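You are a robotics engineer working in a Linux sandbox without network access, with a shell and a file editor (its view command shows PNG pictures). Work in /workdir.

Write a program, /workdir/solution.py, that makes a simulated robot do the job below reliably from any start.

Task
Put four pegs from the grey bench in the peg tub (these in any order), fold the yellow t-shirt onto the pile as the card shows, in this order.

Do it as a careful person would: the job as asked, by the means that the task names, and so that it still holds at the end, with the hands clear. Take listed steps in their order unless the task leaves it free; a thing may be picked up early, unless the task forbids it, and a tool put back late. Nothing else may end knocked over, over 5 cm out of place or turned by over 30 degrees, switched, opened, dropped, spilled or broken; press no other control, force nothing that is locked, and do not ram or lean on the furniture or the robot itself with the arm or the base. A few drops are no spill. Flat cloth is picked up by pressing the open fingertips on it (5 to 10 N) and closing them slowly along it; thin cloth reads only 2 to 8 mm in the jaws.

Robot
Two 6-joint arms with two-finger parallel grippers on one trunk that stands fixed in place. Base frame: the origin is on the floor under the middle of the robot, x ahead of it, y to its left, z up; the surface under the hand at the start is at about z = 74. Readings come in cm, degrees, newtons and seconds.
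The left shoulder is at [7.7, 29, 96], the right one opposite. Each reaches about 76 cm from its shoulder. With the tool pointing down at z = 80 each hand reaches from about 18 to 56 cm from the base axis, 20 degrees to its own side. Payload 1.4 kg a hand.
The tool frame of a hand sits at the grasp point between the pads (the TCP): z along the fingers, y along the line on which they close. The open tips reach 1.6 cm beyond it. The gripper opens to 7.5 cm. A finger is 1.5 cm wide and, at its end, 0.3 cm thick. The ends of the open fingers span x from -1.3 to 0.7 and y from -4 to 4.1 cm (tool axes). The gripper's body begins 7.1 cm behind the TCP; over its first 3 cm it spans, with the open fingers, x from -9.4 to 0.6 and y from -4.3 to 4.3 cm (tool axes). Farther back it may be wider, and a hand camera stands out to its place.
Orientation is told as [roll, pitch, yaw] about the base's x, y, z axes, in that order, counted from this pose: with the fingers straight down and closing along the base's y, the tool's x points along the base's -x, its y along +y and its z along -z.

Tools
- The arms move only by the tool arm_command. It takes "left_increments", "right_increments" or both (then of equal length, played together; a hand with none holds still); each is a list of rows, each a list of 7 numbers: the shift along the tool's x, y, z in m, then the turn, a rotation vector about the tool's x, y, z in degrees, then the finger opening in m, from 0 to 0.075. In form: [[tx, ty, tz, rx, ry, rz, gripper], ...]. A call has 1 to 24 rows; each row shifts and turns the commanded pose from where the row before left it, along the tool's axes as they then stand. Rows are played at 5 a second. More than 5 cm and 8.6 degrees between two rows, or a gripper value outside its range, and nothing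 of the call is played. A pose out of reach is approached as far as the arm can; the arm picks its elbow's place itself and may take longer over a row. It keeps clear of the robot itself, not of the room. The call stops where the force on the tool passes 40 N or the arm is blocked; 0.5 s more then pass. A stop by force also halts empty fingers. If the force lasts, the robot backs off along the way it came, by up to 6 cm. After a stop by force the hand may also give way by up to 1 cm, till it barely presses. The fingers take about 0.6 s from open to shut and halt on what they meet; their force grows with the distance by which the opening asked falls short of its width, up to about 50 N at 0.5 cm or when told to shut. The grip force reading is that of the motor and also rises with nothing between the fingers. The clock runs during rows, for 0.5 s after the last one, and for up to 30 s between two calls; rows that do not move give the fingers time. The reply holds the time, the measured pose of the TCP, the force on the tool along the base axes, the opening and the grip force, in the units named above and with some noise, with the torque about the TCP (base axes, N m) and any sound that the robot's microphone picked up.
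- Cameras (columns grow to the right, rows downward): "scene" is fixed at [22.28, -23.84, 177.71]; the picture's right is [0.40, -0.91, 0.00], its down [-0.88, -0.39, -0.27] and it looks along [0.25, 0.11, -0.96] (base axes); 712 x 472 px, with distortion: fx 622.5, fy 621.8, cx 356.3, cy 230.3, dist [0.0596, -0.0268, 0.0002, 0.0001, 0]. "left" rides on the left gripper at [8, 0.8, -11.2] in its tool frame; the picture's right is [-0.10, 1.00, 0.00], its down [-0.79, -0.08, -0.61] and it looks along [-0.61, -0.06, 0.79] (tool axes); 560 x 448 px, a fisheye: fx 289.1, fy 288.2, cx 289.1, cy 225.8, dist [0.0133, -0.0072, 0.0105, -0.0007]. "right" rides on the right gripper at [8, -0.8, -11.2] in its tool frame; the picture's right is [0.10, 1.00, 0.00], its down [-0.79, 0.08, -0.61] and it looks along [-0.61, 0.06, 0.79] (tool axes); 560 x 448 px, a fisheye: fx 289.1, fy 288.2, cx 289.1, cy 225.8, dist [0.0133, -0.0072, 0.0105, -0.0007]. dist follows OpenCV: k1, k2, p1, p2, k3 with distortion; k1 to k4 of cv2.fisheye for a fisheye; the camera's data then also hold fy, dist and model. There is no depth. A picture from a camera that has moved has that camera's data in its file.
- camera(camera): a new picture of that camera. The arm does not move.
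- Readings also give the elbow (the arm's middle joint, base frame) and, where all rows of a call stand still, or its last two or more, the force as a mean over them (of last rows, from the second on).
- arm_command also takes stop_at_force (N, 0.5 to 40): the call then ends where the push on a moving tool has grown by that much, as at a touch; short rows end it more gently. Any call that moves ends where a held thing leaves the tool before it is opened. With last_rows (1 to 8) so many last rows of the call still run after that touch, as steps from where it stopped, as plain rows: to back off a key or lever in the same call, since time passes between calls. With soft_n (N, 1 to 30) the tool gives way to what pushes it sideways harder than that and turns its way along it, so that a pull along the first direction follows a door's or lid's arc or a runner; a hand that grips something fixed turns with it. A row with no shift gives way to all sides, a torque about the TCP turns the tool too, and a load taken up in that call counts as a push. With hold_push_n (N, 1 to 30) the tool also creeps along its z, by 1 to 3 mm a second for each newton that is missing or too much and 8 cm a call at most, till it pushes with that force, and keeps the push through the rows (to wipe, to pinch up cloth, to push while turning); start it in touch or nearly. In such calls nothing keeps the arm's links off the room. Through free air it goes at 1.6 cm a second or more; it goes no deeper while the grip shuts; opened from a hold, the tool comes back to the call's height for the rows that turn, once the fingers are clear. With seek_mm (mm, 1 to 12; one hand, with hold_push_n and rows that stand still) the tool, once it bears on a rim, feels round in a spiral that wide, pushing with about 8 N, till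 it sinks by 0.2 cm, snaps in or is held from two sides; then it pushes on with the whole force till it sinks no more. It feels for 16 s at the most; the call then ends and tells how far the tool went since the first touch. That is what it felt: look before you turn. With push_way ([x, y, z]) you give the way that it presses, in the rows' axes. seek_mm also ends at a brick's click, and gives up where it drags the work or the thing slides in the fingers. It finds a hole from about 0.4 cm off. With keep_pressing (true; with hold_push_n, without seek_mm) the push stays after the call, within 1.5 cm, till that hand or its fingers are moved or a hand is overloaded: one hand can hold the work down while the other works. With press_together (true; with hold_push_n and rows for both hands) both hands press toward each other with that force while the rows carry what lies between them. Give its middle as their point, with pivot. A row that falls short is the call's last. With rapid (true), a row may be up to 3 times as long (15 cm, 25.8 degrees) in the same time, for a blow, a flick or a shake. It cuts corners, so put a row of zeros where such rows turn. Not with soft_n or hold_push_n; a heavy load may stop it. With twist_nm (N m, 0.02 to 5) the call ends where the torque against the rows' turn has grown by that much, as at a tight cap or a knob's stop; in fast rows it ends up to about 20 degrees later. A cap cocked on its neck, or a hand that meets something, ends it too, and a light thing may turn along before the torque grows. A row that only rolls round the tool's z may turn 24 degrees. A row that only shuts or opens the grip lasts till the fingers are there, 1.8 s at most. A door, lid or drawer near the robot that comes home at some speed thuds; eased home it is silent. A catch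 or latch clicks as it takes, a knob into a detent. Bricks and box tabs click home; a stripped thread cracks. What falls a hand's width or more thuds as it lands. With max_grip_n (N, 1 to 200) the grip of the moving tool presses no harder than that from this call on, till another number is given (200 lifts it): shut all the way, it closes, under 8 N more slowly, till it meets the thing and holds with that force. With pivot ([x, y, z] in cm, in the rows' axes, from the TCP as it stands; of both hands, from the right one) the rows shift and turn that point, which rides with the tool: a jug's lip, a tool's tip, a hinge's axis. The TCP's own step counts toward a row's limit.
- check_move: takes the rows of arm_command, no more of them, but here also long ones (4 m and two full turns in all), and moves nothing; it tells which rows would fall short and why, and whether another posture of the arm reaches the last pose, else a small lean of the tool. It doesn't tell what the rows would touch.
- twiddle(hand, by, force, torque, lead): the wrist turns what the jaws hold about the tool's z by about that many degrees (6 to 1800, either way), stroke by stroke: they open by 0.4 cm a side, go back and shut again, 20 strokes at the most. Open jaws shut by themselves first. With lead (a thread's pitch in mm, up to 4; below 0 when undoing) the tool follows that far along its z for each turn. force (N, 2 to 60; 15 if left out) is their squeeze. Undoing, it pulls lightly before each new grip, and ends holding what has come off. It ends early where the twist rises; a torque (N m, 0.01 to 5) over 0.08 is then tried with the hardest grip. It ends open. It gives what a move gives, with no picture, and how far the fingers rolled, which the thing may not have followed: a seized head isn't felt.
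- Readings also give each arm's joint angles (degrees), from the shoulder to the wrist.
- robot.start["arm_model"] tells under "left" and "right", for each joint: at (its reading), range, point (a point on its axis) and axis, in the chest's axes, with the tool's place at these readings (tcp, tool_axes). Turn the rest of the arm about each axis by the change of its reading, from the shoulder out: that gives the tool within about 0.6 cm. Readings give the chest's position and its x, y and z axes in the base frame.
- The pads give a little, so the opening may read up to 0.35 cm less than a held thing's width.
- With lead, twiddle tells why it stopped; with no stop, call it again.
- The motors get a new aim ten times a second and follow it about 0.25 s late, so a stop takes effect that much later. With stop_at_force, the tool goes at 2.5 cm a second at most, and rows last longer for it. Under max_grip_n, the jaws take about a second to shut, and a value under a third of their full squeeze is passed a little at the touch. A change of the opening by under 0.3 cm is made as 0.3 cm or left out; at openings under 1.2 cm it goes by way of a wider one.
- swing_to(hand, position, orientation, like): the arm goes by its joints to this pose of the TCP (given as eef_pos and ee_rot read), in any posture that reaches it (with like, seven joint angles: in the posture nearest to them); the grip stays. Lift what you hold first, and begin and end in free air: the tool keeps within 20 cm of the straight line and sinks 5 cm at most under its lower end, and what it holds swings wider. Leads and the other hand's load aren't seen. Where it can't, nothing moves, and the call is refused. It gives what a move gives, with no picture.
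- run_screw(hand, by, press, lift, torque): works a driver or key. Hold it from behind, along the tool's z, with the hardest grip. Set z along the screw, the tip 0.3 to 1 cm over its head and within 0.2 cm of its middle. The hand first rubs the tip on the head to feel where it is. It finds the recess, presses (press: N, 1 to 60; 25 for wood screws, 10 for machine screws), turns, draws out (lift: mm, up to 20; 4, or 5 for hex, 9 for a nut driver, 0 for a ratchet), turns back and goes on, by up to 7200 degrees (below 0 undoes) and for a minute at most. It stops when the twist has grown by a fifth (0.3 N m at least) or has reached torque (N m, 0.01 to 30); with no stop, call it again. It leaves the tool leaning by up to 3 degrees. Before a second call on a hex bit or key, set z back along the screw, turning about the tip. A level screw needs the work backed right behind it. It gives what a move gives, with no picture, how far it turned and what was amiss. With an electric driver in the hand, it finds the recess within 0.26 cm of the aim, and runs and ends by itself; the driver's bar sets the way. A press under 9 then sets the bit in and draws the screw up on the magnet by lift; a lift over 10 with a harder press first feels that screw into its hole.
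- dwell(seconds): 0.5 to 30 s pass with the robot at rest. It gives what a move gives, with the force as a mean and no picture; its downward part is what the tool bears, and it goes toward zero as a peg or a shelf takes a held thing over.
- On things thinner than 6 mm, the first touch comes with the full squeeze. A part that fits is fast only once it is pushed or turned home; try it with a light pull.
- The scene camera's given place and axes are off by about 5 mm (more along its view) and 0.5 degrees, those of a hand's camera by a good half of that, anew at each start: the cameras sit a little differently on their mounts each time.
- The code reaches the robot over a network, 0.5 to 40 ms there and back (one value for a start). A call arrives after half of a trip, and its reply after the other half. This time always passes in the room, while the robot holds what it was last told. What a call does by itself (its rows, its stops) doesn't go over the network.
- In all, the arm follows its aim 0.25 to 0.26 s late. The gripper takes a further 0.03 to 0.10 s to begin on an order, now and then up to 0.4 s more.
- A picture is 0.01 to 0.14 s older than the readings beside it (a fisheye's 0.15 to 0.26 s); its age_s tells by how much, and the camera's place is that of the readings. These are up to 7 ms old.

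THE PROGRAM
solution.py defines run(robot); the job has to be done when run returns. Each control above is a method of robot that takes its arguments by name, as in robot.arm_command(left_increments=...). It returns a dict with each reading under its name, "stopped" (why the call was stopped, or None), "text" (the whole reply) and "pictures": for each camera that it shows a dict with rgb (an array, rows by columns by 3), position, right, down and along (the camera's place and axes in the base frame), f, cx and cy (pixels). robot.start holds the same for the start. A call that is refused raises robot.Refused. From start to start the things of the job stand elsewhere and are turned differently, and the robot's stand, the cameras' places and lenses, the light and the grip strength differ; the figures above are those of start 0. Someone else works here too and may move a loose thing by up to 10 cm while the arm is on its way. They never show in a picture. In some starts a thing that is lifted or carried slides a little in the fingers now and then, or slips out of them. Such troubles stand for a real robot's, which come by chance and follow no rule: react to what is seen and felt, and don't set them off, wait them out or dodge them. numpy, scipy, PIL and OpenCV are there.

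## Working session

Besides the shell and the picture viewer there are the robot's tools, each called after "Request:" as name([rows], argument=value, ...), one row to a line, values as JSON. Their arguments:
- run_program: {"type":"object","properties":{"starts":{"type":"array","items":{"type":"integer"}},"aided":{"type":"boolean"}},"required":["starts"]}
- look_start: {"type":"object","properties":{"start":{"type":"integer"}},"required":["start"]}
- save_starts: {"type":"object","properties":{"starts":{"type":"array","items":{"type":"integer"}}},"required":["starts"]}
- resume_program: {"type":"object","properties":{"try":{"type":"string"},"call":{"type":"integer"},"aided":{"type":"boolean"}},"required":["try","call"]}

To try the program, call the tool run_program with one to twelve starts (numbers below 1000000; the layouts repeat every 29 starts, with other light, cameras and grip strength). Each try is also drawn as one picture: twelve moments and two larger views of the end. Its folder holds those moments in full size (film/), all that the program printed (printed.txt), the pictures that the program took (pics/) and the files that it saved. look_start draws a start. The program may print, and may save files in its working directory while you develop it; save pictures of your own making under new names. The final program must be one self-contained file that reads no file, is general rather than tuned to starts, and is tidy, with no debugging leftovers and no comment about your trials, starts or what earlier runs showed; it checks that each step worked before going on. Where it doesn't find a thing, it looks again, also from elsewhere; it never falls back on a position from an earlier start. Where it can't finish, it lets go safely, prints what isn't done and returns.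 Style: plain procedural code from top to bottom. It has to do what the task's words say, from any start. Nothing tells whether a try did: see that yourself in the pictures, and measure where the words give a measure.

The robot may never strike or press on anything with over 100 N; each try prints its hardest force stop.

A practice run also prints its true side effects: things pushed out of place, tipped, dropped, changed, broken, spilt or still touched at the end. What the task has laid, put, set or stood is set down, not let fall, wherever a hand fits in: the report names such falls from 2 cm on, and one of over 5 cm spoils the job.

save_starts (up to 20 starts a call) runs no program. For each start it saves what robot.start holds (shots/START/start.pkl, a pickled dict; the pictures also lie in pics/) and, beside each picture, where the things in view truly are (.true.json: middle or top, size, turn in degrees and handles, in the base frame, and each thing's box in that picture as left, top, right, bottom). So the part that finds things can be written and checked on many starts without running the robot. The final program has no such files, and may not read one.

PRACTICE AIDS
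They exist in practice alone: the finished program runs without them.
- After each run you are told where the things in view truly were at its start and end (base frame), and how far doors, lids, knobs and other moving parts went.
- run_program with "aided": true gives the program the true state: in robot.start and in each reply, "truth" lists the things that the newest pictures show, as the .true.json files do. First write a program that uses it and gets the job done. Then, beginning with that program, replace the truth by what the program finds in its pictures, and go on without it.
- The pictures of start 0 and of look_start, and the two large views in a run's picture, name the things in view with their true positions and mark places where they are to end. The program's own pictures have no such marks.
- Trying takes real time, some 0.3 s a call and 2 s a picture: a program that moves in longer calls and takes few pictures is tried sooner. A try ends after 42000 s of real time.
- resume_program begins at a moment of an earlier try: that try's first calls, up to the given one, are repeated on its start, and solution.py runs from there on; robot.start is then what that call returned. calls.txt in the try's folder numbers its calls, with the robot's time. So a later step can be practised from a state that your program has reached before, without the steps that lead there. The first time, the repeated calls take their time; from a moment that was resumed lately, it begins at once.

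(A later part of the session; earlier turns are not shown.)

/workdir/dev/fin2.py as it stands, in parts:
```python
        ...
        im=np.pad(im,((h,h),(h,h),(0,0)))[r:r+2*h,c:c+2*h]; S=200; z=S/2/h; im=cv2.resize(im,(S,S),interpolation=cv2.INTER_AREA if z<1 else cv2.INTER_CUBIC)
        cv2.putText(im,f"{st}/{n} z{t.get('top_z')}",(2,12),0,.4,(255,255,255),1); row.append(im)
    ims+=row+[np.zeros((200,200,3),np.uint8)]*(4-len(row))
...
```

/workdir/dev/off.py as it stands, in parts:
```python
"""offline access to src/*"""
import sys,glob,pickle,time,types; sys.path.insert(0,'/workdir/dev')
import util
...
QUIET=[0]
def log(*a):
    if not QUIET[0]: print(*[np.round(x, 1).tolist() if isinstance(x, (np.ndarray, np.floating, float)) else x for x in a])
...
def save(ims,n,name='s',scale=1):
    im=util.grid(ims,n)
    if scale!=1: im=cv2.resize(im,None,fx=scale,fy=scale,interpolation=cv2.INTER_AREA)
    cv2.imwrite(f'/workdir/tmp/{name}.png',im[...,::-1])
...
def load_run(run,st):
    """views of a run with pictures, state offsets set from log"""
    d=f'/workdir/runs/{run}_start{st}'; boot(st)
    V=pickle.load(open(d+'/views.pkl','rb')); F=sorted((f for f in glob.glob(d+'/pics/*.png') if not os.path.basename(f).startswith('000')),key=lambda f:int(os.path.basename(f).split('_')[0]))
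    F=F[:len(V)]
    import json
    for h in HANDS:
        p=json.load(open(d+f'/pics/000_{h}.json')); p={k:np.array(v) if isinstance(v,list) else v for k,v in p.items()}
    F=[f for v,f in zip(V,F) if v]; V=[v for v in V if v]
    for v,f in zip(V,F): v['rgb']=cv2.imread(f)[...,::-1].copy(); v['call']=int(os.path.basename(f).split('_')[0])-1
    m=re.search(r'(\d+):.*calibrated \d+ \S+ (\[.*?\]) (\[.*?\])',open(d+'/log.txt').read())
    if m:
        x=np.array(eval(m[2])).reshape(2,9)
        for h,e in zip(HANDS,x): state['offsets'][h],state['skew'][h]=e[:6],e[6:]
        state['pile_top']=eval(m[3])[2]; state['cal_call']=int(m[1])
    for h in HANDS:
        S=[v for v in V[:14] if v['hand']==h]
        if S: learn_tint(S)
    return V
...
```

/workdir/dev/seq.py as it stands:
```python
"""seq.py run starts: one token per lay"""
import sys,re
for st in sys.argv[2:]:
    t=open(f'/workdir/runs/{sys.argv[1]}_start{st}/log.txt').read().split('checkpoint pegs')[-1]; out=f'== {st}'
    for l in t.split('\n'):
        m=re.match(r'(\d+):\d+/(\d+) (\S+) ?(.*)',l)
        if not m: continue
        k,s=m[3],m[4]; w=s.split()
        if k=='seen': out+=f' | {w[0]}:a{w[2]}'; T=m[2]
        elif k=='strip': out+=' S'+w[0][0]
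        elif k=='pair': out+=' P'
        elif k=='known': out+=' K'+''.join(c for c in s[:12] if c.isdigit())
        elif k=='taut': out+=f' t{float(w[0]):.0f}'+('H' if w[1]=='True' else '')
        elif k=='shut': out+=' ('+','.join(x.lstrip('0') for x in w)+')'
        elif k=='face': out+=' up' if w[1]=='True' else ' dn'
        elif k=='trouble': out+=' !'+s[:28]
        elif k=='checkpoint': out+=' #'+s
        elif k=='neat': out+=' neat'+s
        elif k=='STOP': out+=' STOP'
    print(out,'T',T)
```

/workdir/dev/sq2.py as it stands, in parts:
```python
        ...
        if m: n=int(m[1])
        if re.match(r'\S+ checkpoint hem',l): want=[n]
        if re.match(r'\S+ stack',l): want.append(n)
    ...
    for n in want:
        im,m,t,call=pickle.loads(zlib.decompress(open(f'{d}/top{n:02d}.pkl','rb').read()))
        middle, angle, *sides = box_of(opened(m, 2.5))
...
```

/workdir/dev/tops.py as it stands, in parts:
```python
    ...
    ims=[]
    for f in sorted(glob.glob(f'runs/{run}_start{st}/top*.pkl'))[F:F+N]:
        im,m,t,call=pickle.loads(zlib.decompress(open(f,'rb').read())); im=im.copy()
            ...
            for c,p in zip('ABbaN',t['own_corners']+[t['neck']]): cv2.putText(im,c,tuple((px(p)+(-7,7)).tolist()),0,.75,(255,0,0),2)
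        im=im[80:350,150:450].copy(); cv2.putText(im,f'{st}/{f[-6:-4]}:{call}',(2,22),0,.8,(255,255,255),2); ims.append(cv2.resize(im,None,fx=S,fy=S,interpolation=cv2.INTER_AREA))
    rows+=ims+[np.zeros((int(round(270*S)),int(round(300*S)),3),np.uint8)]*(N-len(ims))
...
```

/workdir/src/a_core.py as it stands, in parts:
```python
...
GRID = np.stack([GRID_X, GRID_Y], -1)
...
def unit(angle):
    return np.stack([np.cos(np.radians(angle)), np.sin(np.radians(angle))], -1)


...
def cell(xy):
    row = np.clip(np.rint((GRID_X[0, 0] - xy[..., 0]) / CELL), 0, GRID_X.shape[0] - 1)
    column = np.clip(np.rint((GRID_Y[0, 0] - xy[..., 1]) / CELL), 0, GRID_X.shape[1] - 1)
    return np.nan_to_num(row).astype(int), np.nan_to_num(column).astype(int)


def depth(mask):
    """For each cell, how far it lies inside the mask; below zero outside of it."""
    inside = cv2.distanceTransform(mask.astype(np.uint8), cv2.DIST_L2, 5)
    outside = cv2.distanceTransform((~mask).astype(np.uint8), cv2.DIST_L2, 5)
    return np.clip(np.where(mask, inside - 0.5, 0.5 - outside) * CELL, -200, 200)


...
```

```bash
cd /workdir; grep -A40 " dock " runs/052_start255/log.txt | cut -c1-260 | grep -v "^\S* pile \[" | head -40; echo; grep -B3 "dragged" runs/052_start246/log.txt | cut -c1-200 | grep "press\|dragged"; echo; for r in runs/04[3]_* runs/052_*; do python3 dev/stk.py $(basename $r | sed 's/_start/ /') 2>/dev/null | grep -A1 "dragged" | grep -v "^--" | sed 's/^ *[0-9:\/]* dragged//' | paste - - | sed "s/^/$(basename $r | sed 's/_start/ /')/" | cut -c1-150; done
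```

```text
1043:1554/7160 dock [44.2,-26.5] -5.0 54.8 4.4 40
1045:1566/7170 press [-0.1,0.0,0.5,0.9,2.5]
1046:1569/7174 dragged right [39.4,-56.7] [2.5,15.8] -14.6 [-0.3,-0.6,0.4]
1053:1575/7181 slid ('gree', [42.8, -40.6, 77.1], -96.0, None, None) ('blue', [41.4, -46.9, 75.0], -93.0, None, None) ('t-sh', [36.5, 4.9, 75.4], None, 78.2, [[45.3, 14.1, 75.9], [27.5, 13.8, 75.9], [26.0, -3.4, 74.8], [45.3, -4.5, 75.6]])
1055:1578/7183 press [-0.1,-0.0,0.6,0.7,3.8]
1056:1580/7187 dragged right [41.6,-42.1] [2.7,15.8] 0.4 [0.0,0.1,0.3]
1069:1594/7201 slid ('gree', [43.6, -34.8, 76.6], -95.0, None, None) ('blue', [41.4, -46.9, 75.0], -94.0, None, None) ('t-sh', [36.5, 4.9, 75.4], None, 78.2, [[45.3, 14.1, 75.9], [27.5, 13.8, 75.9], [26.0, -3.4, 74.8], [45.3, -4.5, 75.6]])
1071:1597/7204 press [0.0,0.0,0.6,0.7,2.8]
1072:1599/7207 dragged right [42.7,-36.2] [1.9,11.5] -0.3 [0.1,0.0,0.3]
1085:1613/7221 slid ('gree', [43.6, -34.6, 76.6], -95.0, None, None) ('blue', [41.4, -46.9, 75.0], -94.0, None, None) ('t-sh', [36.5, 4.9, 75.4], None, 78.2, [[45.3, 14.1, 75.9], [27.5, 13.8, 75.9], [26.0, -3.4, 74.8], [45.3, -4.5, 75.6]])
1087:1616/7224 press [0.0,-0.1,0.6,0.7,2.7]
1088:1618/7226 dragged right [42.6,-36.0] [1.9,11.3] -1.7 [-0.0,-0.0,0.4]
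1101:1632/7239 slid ('gree', [43.6, -34.5, 76.5], -95.0, None, None) ('blue', [41.4, -46.9, 75.0], -94.0, None, None) ('t-sh', [36.5, 4.9, 75.4], None, 78.2, [[45.3, 14.1, 75.9], [27.5, 13.8, 75.9], [26.0, -3.4, 74.8], [45.3, -4.5, 75.6]])
1103:1636/7242 press [0.0,0.0,0.6,0.7,3.1]
1104:1638/7244 dragged right [42.7,-35.8] [1.9,11.1] -0.7 [0.1,0.0,0.4]
1117:1652/7257 slid ('gree', [43.6, -34.5, 76.5], -95.0, None, None) ('blue', [41.4, -46.9, 75.0], -94.0, None, None) ('t-sh', [36.5, 4.9, 75.4], None, 78.2, [[45.3, 14.1, 75.9], [27.5, 13.8, 75.9], [26.0, -3.4, 74.8], [45.3, -4.5, 75.6]])
1119:1655/7260 press [0.0,-0.1,0.5,0.7,2.7]
1120:1657/7262 dragged right [42.6,-35.9] [1.9,11.1] -1.7 [0.2,-0.0,0.5]
1133:1671/7276 slid ('gree', [43.6, -34.4, 76.5], -95.0, None, None) ('blue', [41.4, -46.9, 75.0], -94.0, None, None) ('t-sh', [36.5, 4.9, 75.4], None, 78.2, [[45.3, 14.1, 75.9], [27.5, 13.8, 75.9], [26.0, -3.4, 74.8], [45.3, -4.5, 75.6]])
1135:1674/7278 press [-0.0,-0.0,0.6,0.6,1.7]
1136:1676/7280 dragged right [42.6,-35.7] [2.0,11.0] -2.0 [0.0,0.1,0.4]
1149:1690/7292 slid ('gree', [43.6, -34.3, 76.5], -95.0, None, None) ('blue', [41.4, -46.9, 75.0], -94.0, None, None) ('t-sh', [36.5, 4.9, 75.4], None, 78.2, [[45.3, 14.1, 75.9], [27.5, 13.8, 75.9], [26.0, -3.4, 74.8], [45.3, -4.5, 75.6]])
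1151:1693/7294 press [0.0,-0.0,0.6,0.6,2.7]
1152:1695/7296 dragged right [42.5,-35.7] [2.0,11.0] -3.4 [0.1,-0.1,0.5]
1165:1709/7308 slid ('gree', [43.6, -34.3, 76.5], -95.0, None, None) ('blue', [41.4, -46.9, 75.0], -94.0, None, None) ('t-sh', [36.5, 4.9, 75.4], None, 78.2, [[45.3, 14.1, 75.9], [27.5, 13.8, 75.9], [26.0, -3.4, 74.8], [45.3, -4.5, 75.6]])
1167:1712/7310 press [0.0,-0.1,0.6,0.6,1.6]
1168:1714/7312 dragged right [42.5,-35.7] [2.1,10.9] -2.6 [0.0,-0.0,0.5]
1181:1728/7324 slid ('gree', [43.6, -34.2, 76.5], -95.0, None, None) ('blue', [41.4, -46.9, 75.0], -94.0, None, None) ('t-sh', [36.5, 4.9, 75.4], None, 78.2, [[45.3, 14.1, 75.9], [27.5, 13.8, 75.9], [26.0, -3.4, 74.8], [45.3, -4.5, 75.6]])
1183:1732/7327 press [0.1,-0.1,0.6,0.6,1.6]
1184:1734/7328 dragged right [42.6,-35.5] [1.9,10.8] -1.7 [0.1,0.0,0.4]
1197:1748/7341 slid ('gree', [43.6, -34.2, 76.5], -94.0, None, None) ('blue', [41.4, -46.9, 75.0], -94.0, None, None) ('t-sh', [36.5, 4.9, 75.4], None, 78.2, [[45.3, 14.1, 75.9], [27.5, 13.8, 75.9], [26.0, -3.4, 74.8], [45.3, -4.5, 75.6]])

508:748/2728 press [0.1,-0.1,0.7,0.8,2.9]
509:750/2732 dragged right [43.2,-48.8] [0.3,16.0] -7.5 [-0.2,-0.9,0.4]
518:759/2740 press [0.2,0.0,0.5,0.7,4.0]
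519:761/2742 dragged right [43.3,-34.6] [0.5,11.7] 0.0 [0.2,-0.3,0.6]

043 203 right [63.2,-69.8] [-6.9,14.4] 20.0 [1.1,-1.2,0.7]	  slid g[58.6, -59.8] -5 blue[ 3.  -8.4] -13
043 203 right [59.7,-59.2] [-7.5,14.1] 20.0 [0.3,-0.7,0.2]	  slid g[52.8, -47.3] 8 blue[  5.3 -17.2] -19
043 203 right [53.7,-46.8] [-8.0,13.9] 11.9 [0.4,-1.8,0.3]	  slid g[45.7, -35.1] 13 blue[  5.4 -18.7] -19
043 205 right [49.3,-61.6] [-1.9,15.9] 20.0 [2.1,-1.7,1.0]	  slid g[49.4, -49.1] 3 blue[ 0.1 -0.7] -2
043 205 right [49.4,-47.0] [-3.6,15.6] 9.9 [1.5,-1.5,0.9]	  slid g[47.5, -34.7] 14 blue[ 0.1 -0.3] -3
043 213 right [51.7,-55.8] [-6.3,14.7] 20.0 [2.6,-1.9,0.8]	  slid g[48.0, -42.7] 5 blue[ 1.3 -5. ] -8
043 213 right [47.7,-42.5] [-6.9,11.5] -2.1 [2.7,-2.0,0.8]	  slid g[43.2, -32.9] 6 blue[ 1.3 -5.2] -9
043 215 right [57.8,-56.6] [-5.4,15.0] 20.0 [1.0,-1.0,0.7]	  slid g[53.8, -44.2] 16 blue[ 0.5 -7.6] -12
043 215 right [54.5,-42.9] [-6.6,13.0] 1.9 [1.7,-2.6,0.9]	  slid g[47.7, -32.0] 17 blue[  1.6 -10.5] -9
043 225 right [41.5,-66.7] [1.1,16.0] -20.0 [-0.6,-2.1,0.8]	  slid g[42.4, -52.2] 15 blue[ 0.1 -0.2] -3
043 225 right [42.5,-52.3] [1.1,16.0] -14.0 [-0.3,-0.4,0.2]	  slid g[43.0, -37.3] 4 blue[ 0.2 -0.7] -3
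043 227 right [55.1,-51.2] [-7.2,14.3] 20.0 [1.8,-1.2,0.7]	  slid g[50.2, -38.8] -7 blue[-0.1 -1.5] -3
043 227 right [49.5,-37.7] [-4.6,5.8] 20.0 [2.3,-0.7,0.6]	  slid g[47.4, -33.6] 8 blue[ 0.2 -0.4] -3
052 235 right [46.1,-50.3] [-0.9,16.0] 20.0 [0.5,-0.9,0.8]	  slid g[45.9, -36.0] -4 blue[-0.1 -1.3] -3
052 235 right [45.9,-35.3] [-1.8,-2.1] 20.0 [0.0,0.7,0.2]	  slid g[45.2, -37.2] -2 blue[-0.2 -1.1] -2
052 235 right [45.2,-36.5] [0.3,2.3] 18.0 [0.4,-0.4,0.6]	  slid g[45.3, -35.4] 8 blue[ 0.2 -0.3] -3
052 235 right [45.3,-34.7] [-0.1,-3.1] 6.3 [-0.3,0.5,0.6]	  slid g[44.9, -37.6] 12 blue[ 0.2 -0.1] -3
052 240 right [46.3,-52.9] [-0.7,16.0] 16.8 [0.8,-2.0,1.0]	  slid g[47.2, -38.8] 2 blue[-0.1 -0.9] -2
052 240 right [46.5,-38.7] [-1.6,15.2] -3.7 [-0.3,-1.7,0.9]	  slid g[45.1, -25.5] 0 blue[-0.1 -1. ] -3
052 243 right [44.6,-47.5] [-1.1,16.0] -20.0 [-0.4,-1.1,0.7]	  slid g[44.6, -32.5] 13 blue[ 0.1 -0.3] -3
052 245 right [51.0,-48.2] [-5.0,15.2] -3.4 [1.3,-1.3,0.8]	  slid g[47.8, -34.9] 24 blue[-0.2 -0.9] -2
052 246 right [43.2,-48.8] [0.3,16.0] -7.5 [-0.2,-0.9,0.4]	  slid g[44.2, -35.1] -2 blue[-0.2 -6.7] 0
052 246 right [43.3,-34.6] [0.5,11.7] 0.0 [0.2,-0.3,0.6]	  slid g[44.9, -24.7] -2 blue[ -0.3 -10.8] 0
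052 252 right [52.9,-44.6] [-5.2,14.5] 1.9 [1.1,-1.4,0.9]	  slid g[50.3, -31.3] 21 blue[-0.1 -0.7] -3
052 255 right [39.4,-56.7] [2.5,15.8] -14.6 [-0.3,-0.6,0.4]	  slid g[42.8, -40.6] -6 blue[-0.7 -6.4] 3
052 255 right [41.6,-42.1] [2.7,15.8] 0.4 [0.0,0.1,0.3]	  slid g[43.6, -34.8] -5 blue[ -1.1 -12.2] 1
052 255 right [42.7,-36.2] [1.9,11.5] -0.3 [0.1,0.0,0.3]	  slid g[43.6, -34.6] -5 blue[ -1.1 -12.4] 1
052 255 right [42.6,-36.0] [1.9,11.3] -1.7 [-0.0,-0.0,0.4]	  slid g[43.6, -34.5] -5 blue[ -1.1 -12.5] 1
052 255 right [42.7,-35.8] [1.9,11.1] -0.7 [0.1,0.0,0.4]	  slid g[43.6, -34.5] -5 blue[ -1.1 -12.5] 1
052 255 right [42.6,-35.9] [1.9,11.1] -1.7 [0.2,-0.0,0.5]	  slid g[43.6, -34.4] -5 blue[ -1.1 -12.6] 1
052 255 right [42.6,-35.7] [2.0,11.0] -2.0 [0.0,0.1,0.4]	  slid g[43.6, -34.3] -5 blue[ -1.1 -12.7] 1
052 255 right [42.5,-35.7] [2.0,11.0] -3.4 [0.1,-0.1,0.5]	  slid g[43.6, -34.3] -5 blue[ -1.1 -12.7] 1
052 255 right [42.5,-35.7] [2.1,10.9] -2.6 [0.0,-0.0,0.5]	  slid g[43.6, -34.2] -5 blue[ -1.1 -12.8] 1
052 255 right [42.6,-35.5] [1.9,10.8] -1.7 [0.1,0.0,0.4]	  slid g[43.6, -34.2] -4 blue[ -1.3 -12.8] 0
052 257 right [47.4,-49.8] [-2.6,15.8] -20.0 [1.0,-1.5,0.8]	  slid g[46.3, -35.9] 4 blue[ 0.2 -0.7] -2
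052 257 right [45.4,-35.3] [-2.5,12.1] -7.4 [0.2,-1.4,0.8]	  slid g[43.7, -25.9] -1 blue[-0.1 -1.1] -3
052 258 right [51.5,-58.1] [-3.0,15.7] 20.0 [2.7,-2.2,1.2]	  slid g[52.0, -44.7] 6 blue[ 0.1 -0.6] -3
052 258 right [50.9,-44.0] [-4.6,10.9] 20.0 [2.6,-1.8,0.9]	  slid g[49.6, -35.1] 23 blue[-0.2 -0.9] -2
```

```bash
cd /workdir; for r in runs/043_* runs/052_*; do awk -v r=$(basename $r) '/ press /{p=p" "$3} / dragged /{printf "%s %s %s | %s\n", r,$4,$7,p; p=""} !/ press /{p=""}' $r/log.txt; done | sed 's/_start/ /' | head -48
```

```text
043 203 [63.2,-69.8] [1.1,-1.2,0.7] |  [0.1,-0.4,1.0,1.0,2.6]
043 203 [59.7,-59.2] [0.3,-0.7,0.2] |  [-0.4,0.0,0.7,1.0,6.4]
043 203 [53.7,-46.8] [0.4,-1.8,0.3] |  [-0.0,-0.1,0.5,1.0,3.6] [-0.1,-0.2,0.7,1.0,6.3]
043 205 [49.3,-61.6] [2.1,-1.7,1.0] |  [0.1,-0.3,0.6,1.0,5.9] [0.1,-0.2,0.8,1.0,8.9]
043 205 [49.4,-47.0] [1.5,-1.5,0.9] |  [0.3,-0.2,0.5,1.0,4.0] [0.3,-0.2,0.8,1.0,12.3]
043 213 [51.7,-55.8] [2.6,-1.9,0.8] |  [0.0,0.0,0.5,1.0,6.7] [0.0,0.1,0.8,1.0,11.1]
043 213 [47.7,-42.5] [2.7,-2.0,0.8] |  [0.1,0.2,0.4,0.9,6.7] [0.0,0.2,0.7,0.9,14.1]
043 215 [57.8,-56.6] [1.0,-1.0,0.7] |  [0.1,-0.1,0.7,1.0,3.1]
043 215 [54.5,-42.9] [1.7,-2.6,0.9] |  [0.1,-0.1,0.6,1.0,7.6] [0.1,-0.0,0.8,1.0,11.7]
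043 225 [41.5,-66.7] [-0.6,-2.1,0.8] |  [0.0,-0.1,0.7,1.0,14.7]
043 225 [42.5,-52.3] [-0.3,-0.4,0.2] |  [0.1,-0.0,0.3,0.6,3.3]
043 227 [55.1,-51.2] [1.8,-1.2,0.7] |  [0.1,-0.2,0.3,1.0,2.3] [0.0,-0.3,0.7,1.0,7.4]
043 227 [49.5,-37.7] [2.3,-0.7,0.6] |  [0.0,-0.1,0.4,0.9,4.1] [0.0,-0.2,0.6,0.9,10.6]
052 235 [46.1,-50.3] [0.5,-0.9,0.8] |  [0.1,-0.1,0.8,1.0,8.6]
052 235 [45.9,-35.3] [0.0,0.7,0.2] |  [0.0,-0.1,0.3,0.5,5.8]
052 235 [45.2,-36.5] [0.4,-0.4,0.6] |  [0.1,-0.3,0.5,0.7,9.2]
052 235 [45.3,-34.7] [-0.3,0.5,0.6] |  [0.1,-0.1,0.6,0.7,5.8]
052 240 [46.3,-52.9] [0.8,-2.0,1.0] |  [0.1,-0.1,0.6,1.0,5.0] [0.1,-0.1,0.8,1.0,10.7]
052 240 [46.5,-38.7] [-0.3,-1.7,0.9] |  [0.2,-0.1,0.4,0.8,8.3] [0.2,-0.1,0.6,0.8,8.3]
052 243 [44.6,-47.5] [-0.4,-1.1,0.7] |  [0.3,-0.2,0.4,0.8,4.7] [0.3,-0.2,0.6,0.8,9.2]
052 245 [51.0,-48.2] [1.3,-1.3,0.8] |  [0.2,0.1,0.6,1.0,5.0] [0.2,0.0,0.8,1.0,6.4]
052 246 [43.2,-48.8] [-0.2,-0.9,0.4] |  [0.1,-0.1,0.7,0.8,2.9]
052 246 [43.3,-34.6] [0.2,-0.3,0.6] |  [0.2,0.0,0.5,0.7,4.0]
052 252 [52.9,-44.6] [1.1,-1.4,0.9] |  [0.1,-0.0,0.6,1.1,5.6] [0.1,0.0,0.9,1.1,11.5]
052 255 [39.4,-56.7] [-0.3,-0.6,0.4] |  [-0.1,0.0,0.5,0.9,2.5]
052 255 [41.6,-42.1] [0.0,0.1,0.3] |  [-0.1,-0.0,0.6,0.7,3.8]
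052 255 [42.7,-36.2] [0.1,0.0,0.3] |  [0.0,0.0,0.6,0.7,2.8]
052 255 [42.6,-36.0] [-0.0,-0.0,0.4] |  [0.0,-0.1,0.6,0.7,2.7]
052 255 [42.7,-35.8] [0.1,0.0,0.4] |  [0.0,0.0,0.6,0.7,3.1]
052 255 [42.6,-35.9] [0.2,-0.0,0.5] |  [0.0,-0.1,0.5,0.7,2.7]
052 255 [42.6,-35.7] [0.0,0.1,0.4] |  [-0.0,-0.0,0.6,0.6,1.7]
052 255 [42.5,-35.7] [0.1,-0.1,0.5] |  [0.0,-0.0,0.6,0.6,2.7]
052 255 [42.5,-35.7] [0.0,-0.0,0.5] |  [0.0,-0.1,0.6,0.6,1.6]
052 255 [42.6,-35.5] [0.1,0.0,0.4] |  [0.1,-0.1,0.6,0.6,1.6]
052 257 [47.4,-49.8] [1.0,-1.5,0.8] |  [0.4,0.1,0.4,1.0,6.8] [0.4,0.2,0.8,1.0,12.2]
052 257 [45.4,-35.3] [0.2,-1.4,0.8] |  [0.1,0.3,0.3,0.7,6.8] [0.1,0.4,0.6,0.7,11.7]
052 258 [51.5,-58.1] [2.7,-2.2,1.2] |  [-0.2,0.1,0.7,1.3,14.1] [-0.2,0.1,1.1,1.3,17.8]
052 258 [50.9,-44.0] [2.6,-1.8,0.9] |  [0.0,0.1,0.5,1.0,9.7] [-0.0,0.1,0.9,1.0,14.6]
```

```bash
cd /workdir; cat > dev/pl.py <<'E'
"""pair lays: how far the cloth ends up before the line of the hands, and the room to the edge"""
from off import *
import ast
QUIET[0]=1
for d in sorted(glob.glob('runs/043_start*')+glob.glob('runs/052_start*')+glob.glob('runs/036_start*')):
    if not os.path.exists(d+'/ck_pegs.pkl'): continue
    run,st=re.search(r'(\d+)_start(\d+)',d).groups()
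    ck=pickle.loads(zlib.decompress(open(d+'/ck_pegs.pkl','rb').read())); D=depth(ck['bench'])
    L=open(d+'/log.txt').read().split('\n'); lay=None; out=[]; room=None
    for i,l in enumerate(L):
        m=re.match(r'\S+ lay two (\S+) (\[.*?\]) (\S+) (\S+)',l)
        if m and 'taut' in L[i-1]: lay=float(m[1]),np.array(ast.literal_eval(m[2])),float(m[3]),float(m[4])
        if 'trouble' in l: lay=None
        m=re.match(r'\S+ seen (\d+)',l)
        if m and lay:
            im,mask,t,call=pickle.loads(zlib.decompress(open(f'{d}/top{int(m[1]):02d}.pkl','rb').read()))
            a=(GRID[mask]-lay[1])@unit(lay[2]); room=D[cell(lay[1])]
            out.append(f"{lay[0]:.0f}:{np.percentile(a,1):.0f}..{a.max():.0f}"); run_=lay[3]; lay=None
    if out: print(run,st,int(st)%29,f'room {room:.1f} run {run_:.0f}',' '.join(out))
E
python3 dev/pl.py
```

```text
036 176 2 room 5.4 run 39 42:0..23 45:-3..23 42:-1..24 43:2..31 46:-2..24 48:-1..18 47:-2..25 40:-2..31 54:-5..23 47:-4..26
036 177 3 room 4.2 run 33 46:-0..27 39:-1..27 38:-2..24 37:-3..33 37:-5..30 30:-1..32 35:-2..30 42:-5..32
036 179 5 room 3.6 run 36 47:-2..27 44:-0..30
036 181 7 room 7.2 run 36 42:-1..21 46:-1..30 39:-6..29 40:-4..28
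036 183 9 room 4.9 run 39 42:-2..21 32:-2..33 46:-2..26 32:-2..29 33:-1..29 21:-2..29 47:-4..27
036 184 10 room 6.4 run 33 42:-3..24 47:-2..29 38:-2..29
036 192 18 room 3.7 run 33 45:-4..20 31:-2..35 37:-1..33 49:-3..26 48:-2..26
036 195 21 room 4.9 run 39 41:-4..20 50:-2..19 32:-1..29 37:-1..23 38:-3..20 36:-5..14 43:-0..28 42:-2..27 47:-5..17 37:-3..31 50:-3..23 46:-3..26
036 196 22 room 3.9 run 39 48:-3..26 43:-3..27
036 198 24 room 4.1 run 36 45:-5..19 33:-2..25 43:-2..17 31:-1..27 45:-5..21 37:-2..32 40:-1..22 36:-3..28
036 202 28 room 3.6 run 33 46:-5..25
043 203 0 room 4.1 run 33 50:-4..24 44:-1..27
043 204 1 room 3.9 run 36 43:-1..24 39:0..24 42:-3..8 41:1..20 34:-0..24 42:-1..17 31:-1..34 46:-2..26 46:-2..27 50:-2..22 43:-1..28 40:-3..33
043 205 2 room 4.9 run 39 38:-2..22 32:-2..28 48:-2..26 50:-2..22 42:-2..28
043 210 7 room 7.9 run 39 50:-3..26 45:-3..26 48:-2..20 38:-2..18 39:-1..14 32:-10..13 45:-3..19 33:-2..22 45:-3..13 48:-3..25 44:-2..27 46:-1..18 32:-5..24 44:-7..11
043 212 9 room 4.4 run 39 48:-4..17 36:-2..24 45:-1..18 39:-1..21 43:-1..21 40:-2..21 40:-2..18 44:-3..11 45:-5..27 47:-0..24 42:-3..25 46:-2..21 44:-4..26
043 213 10 room 6.0 run 33 49:-2..27 44:-3..28 49:-1..25 44:-3..25 36:-1..30
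043 215 12 room 5.1 run 36 44:-3..25 38:-3..26
043 218 15 room 5.0 run 36 47:-4..16 44:-6..27 41:-1..25 38:-3..25 42:-3..19 33:-1..29 50:-3..20 47:-4..26 49:-6..20
043 220 17 room 5.6 run 36 42:-3..22 37:-1..27 41:-1..15 33:-1..11 39:-2..26 42:-2..22 43:-2..23 35:-1..22 42:-2..30 48:-2..28 50:-3..24 44:-3..26
043 224 21 room 6.1 run 39 47:-2..28 48:-3..27 48:-2..22 42:-1..23 31:-2..30 47:-2..27 44:-1..28 49:-2..27 42:-2..27
043 225 22 room 6.7 run 39 45:-3..26 37:0..30 44:-0..22 35:-2..35 51:-3..20 46:-3..26
043 227 24 room 4.4 run 39 47:-4..26 44:-2..29
052 235 3 room 3.6 run 36 45:-1..26 43:-3..25 48:-3..24 44:-3..26
052 239 7 room 6.0 run 39 39:-2..27 32:-4..32 44:-4..26 38:-2..14 34:-2..27 38:-4..19 47:-5..15 47:-2..28 44:-3..27 34:-3..27 44:-1..27
052 240 8 room 4.6 run 39 48:0..26 43:0..28
052 243 11 room 5.4 run 39 48:-2..24 45:-4..26
052 245 13 room 4.4 run 39 46:-4..20 33:-2..33 40:-0..29
052 246 14 room 4.4 run 39 48:-0..29 44:-3..26
052 251 19 room 3.1 run 33 41:-5..19 47:-3..21 46:-4..27 46:-2..24 42:-5..24 47:-5..17
052 252 20 room 3.4 run 33 50:-1..27 45:-1..29
052 255 23 room 4.9 run 39 50:-4..27 45:-2..29 50:-4..26 42:-2..27 48:-1..22 44:-3..25 49:-4..24 41:-3..28 47:-1..25 48:-4..24
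052 257 25 room 5.6 run 36 43:-4..20 44:-3..24 50:-3..20 44:-2..26 43:-2..23 44:-2..26
052 258 26 room 4.4 run 33 49:-1..14 33:-2..33 44:-3..26 44:-4..26
```

```bash
cd /workdir; cat > dev/fl.py <<'E'
"""hem lays that were turned down although nearly flat"""
from off import *
import ast
ims=[]
for d in sorted(glob.glob('runs/052_start*')+glob.glob('runs/043_start*')):
    run,st=re.search(r'(\d+)_start(\d+)',d).groups()
    L=open(d+'/log.txt').read().split('\n'); n=0
    for i,l in enumerate(L):
        m=re.match(r'\S+ seen (\d+) area (\d+)',l)
        if m: n=int(m[1]); area=int(m[2])
        if re.match(r'\S+ flat ',l) and 'checkpoint' not in L[i+1] and area>1050:
            im,m,t,call=pickle.loads(zlib.decompress(open(f'{d}/top{n:02d}.pkl','rb').read())); r,c=np.argwhere(m).mean(0).astype(int); h=112
            im=np.pad(im,((h,h),(h,h),(0,0)))[r:r+2*h,c:c+2*h].copy(); im=cv2.resize(im,(176,176),interpolation=cv2.INTER_AREA)
            cv2.putText(im,f"{st}/{n}",(2,12),0,.4,(255,255,255),1); ims.append(im); print(st,n,area,l.split(' flat ')[1][:70].replace('.0',''))
save(ims,9)
E
python3 dev/fl.py
```

```text
204 17 1199 [] 0
204 21 1191 [[26,14],[2,13],[32,16.3]] 0
205 7 1369 [] 0
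212 18 1328 [] 0
213 17 1157 [[6,14],[2,13],[34,-14]] 0
218 23 1278 [] 0
220 16 1128 [[2,13],[32,16.3],[34,-10],[26,-12],[28,-12],[30,-
220 18 1244 [[30,-14],[32,-14],[34,-14],[2,-13],[32,-16.3]] 201
220 22 1192 [[6,14],[6,-14]] 0
224 8 1174 [[6,-14],[8,-14],[2,-13]] 0
235 6 1212 [[6,-14]] 0
239 7 1182 [[32,16.3]] 0
239 17 1065 [[20,14],[22,14],[24,14],[26,14],[28,14],[30,14.
239 19 1052 [[34,12],[6,14],[32,14],[34,14],[32,16.3],[38.5,0]
245 6 1180 [[26,14]] 0
251 8 1099 [[34,-6],[34,-8],[34,-10],[32,-12],[34,-12],[30,
251 14 1225 [[34,-14]] 0
255 22 1249 [[6,-14]] 0
257 8 1095 [[34,12],[34,14],[32,16.3],[34,-10],[32,-12],[34,-
```

View /workdir/tmp/s.png

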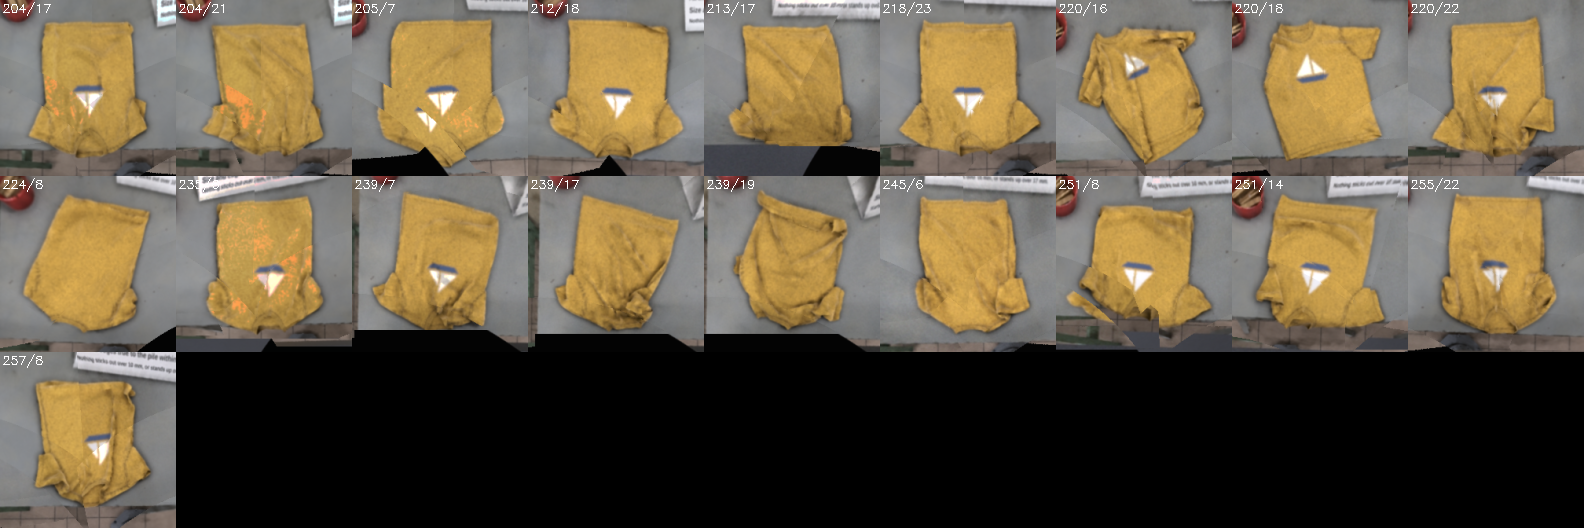

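```bash
cd /workdir; python3 - <<'E'
import sys; sys.path.insert(0,'/workdir/dev')
from off import *
ims=[]
for run,st,k in (('043',213,2),('043',203,2),('043',225,2),('036',196,1),('036',183,2)):
    d=f'/workdir/runs/{run}_start{st}'
    F=sorted(glob.glob(d+'/top*.pkl'))[-k:]
    for f in F:
        im,m,t,call=pickle.loads(zlib.decompress(open(f,'rb').read())); r,c=np.argwhere(m).mean(0).astype(int); h=72
        e=(m.astype(np.uint8)-cv2.erode(m.astype(np.uint8),np.ones((3,3))))>0; im=im.copy(); im[e]=(255,0,255)
        im=np.pad(im,((h,h),(h,h),(0,0)))[r:r+2*h,c:c+2*h].copy(); im=cv2.resize(im,(170,170))
        cv2.putText(im,f"{st}/{f[-6:-4]}",(2,12),0,.4,(255,255,255),1); ims.append(im); print(st,call,t.get('corners'))
save(ims,9)
E
```

```text
213 887 [[57.8, -63.5, 78.8], [56.4, -46.5, 78.5], [36.3, -46.5, 78.9], [36.1, -64.2, 79.4]]
213 898 [[64.0, -47.8, 78.5], [43.9, -45.6, 78.9], [41.8, -63.2, 79.5], [63.4, -64.9, 78.8]]
203 572 [[58.5, -60.1, 79.0], [37.1, -60.1, 81.6], [36.6, -76.7, 79.5], [58.7, -78.7, 79.3]]
203 580 [[73.8, -63.3, 79.0], [53.6, -61.3, 78.6], [50.6, -78.0, 79.5], [72.5, -82.0, 79.1]]
225 851 [[55.0, -47.9, 79.0], [33.3, -42.9, 79.2], [30.5, -61.3, 79.6], [51.4, -64.0, 77.9]]
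225 862 [[57.5, -71.1, 77.9], [52.6, -55.4, 79.0], [31.3, -61.8, 79.2], [38.1, -79.3, 79.6]]
196 536 [[55.5, -57.4, 78.8], [52.2, -40.1, 78.6], [33.3, -44.9, 79.9], [35.2, -58.5, 80.4]]
183 897 [[55.4, -34.5, 78.2], [35.9, -33.3, 79.4], [33.7, -50.7, 79.4], [52.8, -55.4, 79.0]]
183 908 [[55.5, -67.3, 79.0], [53.7, -46.4, 78.2], [34.3, -49.3, 79.4], [35.8, -66.8, 79.4]]
```

View /workdir/tmp/s.png

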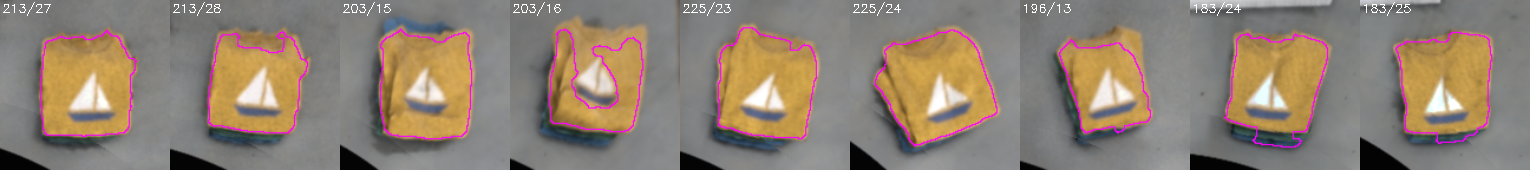

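```bash
cd /workdir; python3 dev/seq.py 052 239; grep "spread at\|calibr\|neat\|packet" runs/052_start239/log.txt | cut -c1-220; cat dev/tops.py | head -20; N=9 S=0.4 python3 dev/tops.py 052 239
```

```text
== 239 | 1:a307 Sl (.1) (.7) Sr (.7) | 2:a455 Sr (.5) | 3:a500 P (.7,.7) t39 | 4:a714 P (.4,.3) t32 | 5:a1064 P (.3,.3) t44 | 6:a913 dn (.2,.2) t26H | 7:a1182 Sl (.4) | 8:a467 P (.6,.7) t38 | 9:a458 P (.6,.2) t34 | 10:a837 P (.7,.2) t38 | 11:a846 P (.3,.4) t47 | 12:a611 Sl (.3) | 13:a481 Sr (.3) | 14:a498 P (.2,.4) t47 | 15:a798 P (.3,.3) t44 | 16:a938 dn (.5,.3) t27H | 17:a1065 K23 (.4,.4) t32H | 18:a997 K23 (.3,.3) t26H | 19:a1052 K23 (.3,.3) t34 | 20:a920 dn (.3,.0) (.3,.3) t28H | 21:a1236 #flat (.3) | 22:a1138 (.5) | 23:a1057 (.3) | 24:a897 (.2) | 25:a751 #sides (.4,.3) | 26:a414 #hem neat[21.9,21.1] 0.2 89.5 | 27:a432 Sl (.7) Sl (.6) | 28:a404 Sr (.5) | 29:a479 P (.6,.4) t44 | 30:a782 P (.3,.6) T 8376
93:120/211 calibrated 25 0.2 [-1.2,-0.1,0.6,0.2,-2.1,-0.0,-0.2,0.1,0.0,0.1,1.3,-0.4,1.0,0.8,-0.5,-0.2,0.0,0.0] [27.7,-40.3,77.6]
192:263/361 spread at [57.2,18.0] 162.5 16.799999237060547
863:1364/7355 packet [41.4,20.4] 165.2 [[-10.2,-10.0,-9.8,-9.8,-9.5,-9.0,-8.0,-0.0],[10.0,10.0,10.2,10.5,10.5,10.0,7.8,0.0]] [[0.2,0.0,0.0,0.2,0.2],[19.2,21.8,21.0,21.5,18.8]]
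863:1364/7355 neat [21.9,21.1] 0.2 89.5
"""tops.py run starts... : contact sheet of kept top views"""
from off import *
run=sys.argv[1]; rows=[]; N=int(os.environ.get('N',10)); S=float(os.environ.get('S',.5)); F=int(os.environ.get('F',0))
for st in sys.argv[2:]:
    ims=[]
    for f in sorted(glob.glob(f'runs/{run}_start{st}/top*.pkl'))[F:F+N]:
        im,m,t,call=pickle.loads(zlib.decompress(open(f,'rb').read())); im=im.copy()
        im[abs(depth(m))<.2]=(0,255,255)
        if t.get('own_corners'):
            for c,p in zip('ABbaN',t['own_corners']+[t['neck']]): cv2.putText(im,c,tuple((px(p)+(-7,7)).tolist()),0,.75,(255,0,0),2)
        im=im[80:350,150:450].copy(); cv2.putText(im,f'{st}/{f[-6:-4]}:{call}',(2,22),0,.8,(255,255,255),2); ims.append(cv2.resize(im,None,fx=S,fy=S,interpolation=cv2.INTER_AREA))
    rows+=ims+[np.zeros((int(round(270*S)),int(round(300*S)),3),np.uint8)]*(N-len(ims))
save(rows,N)
```

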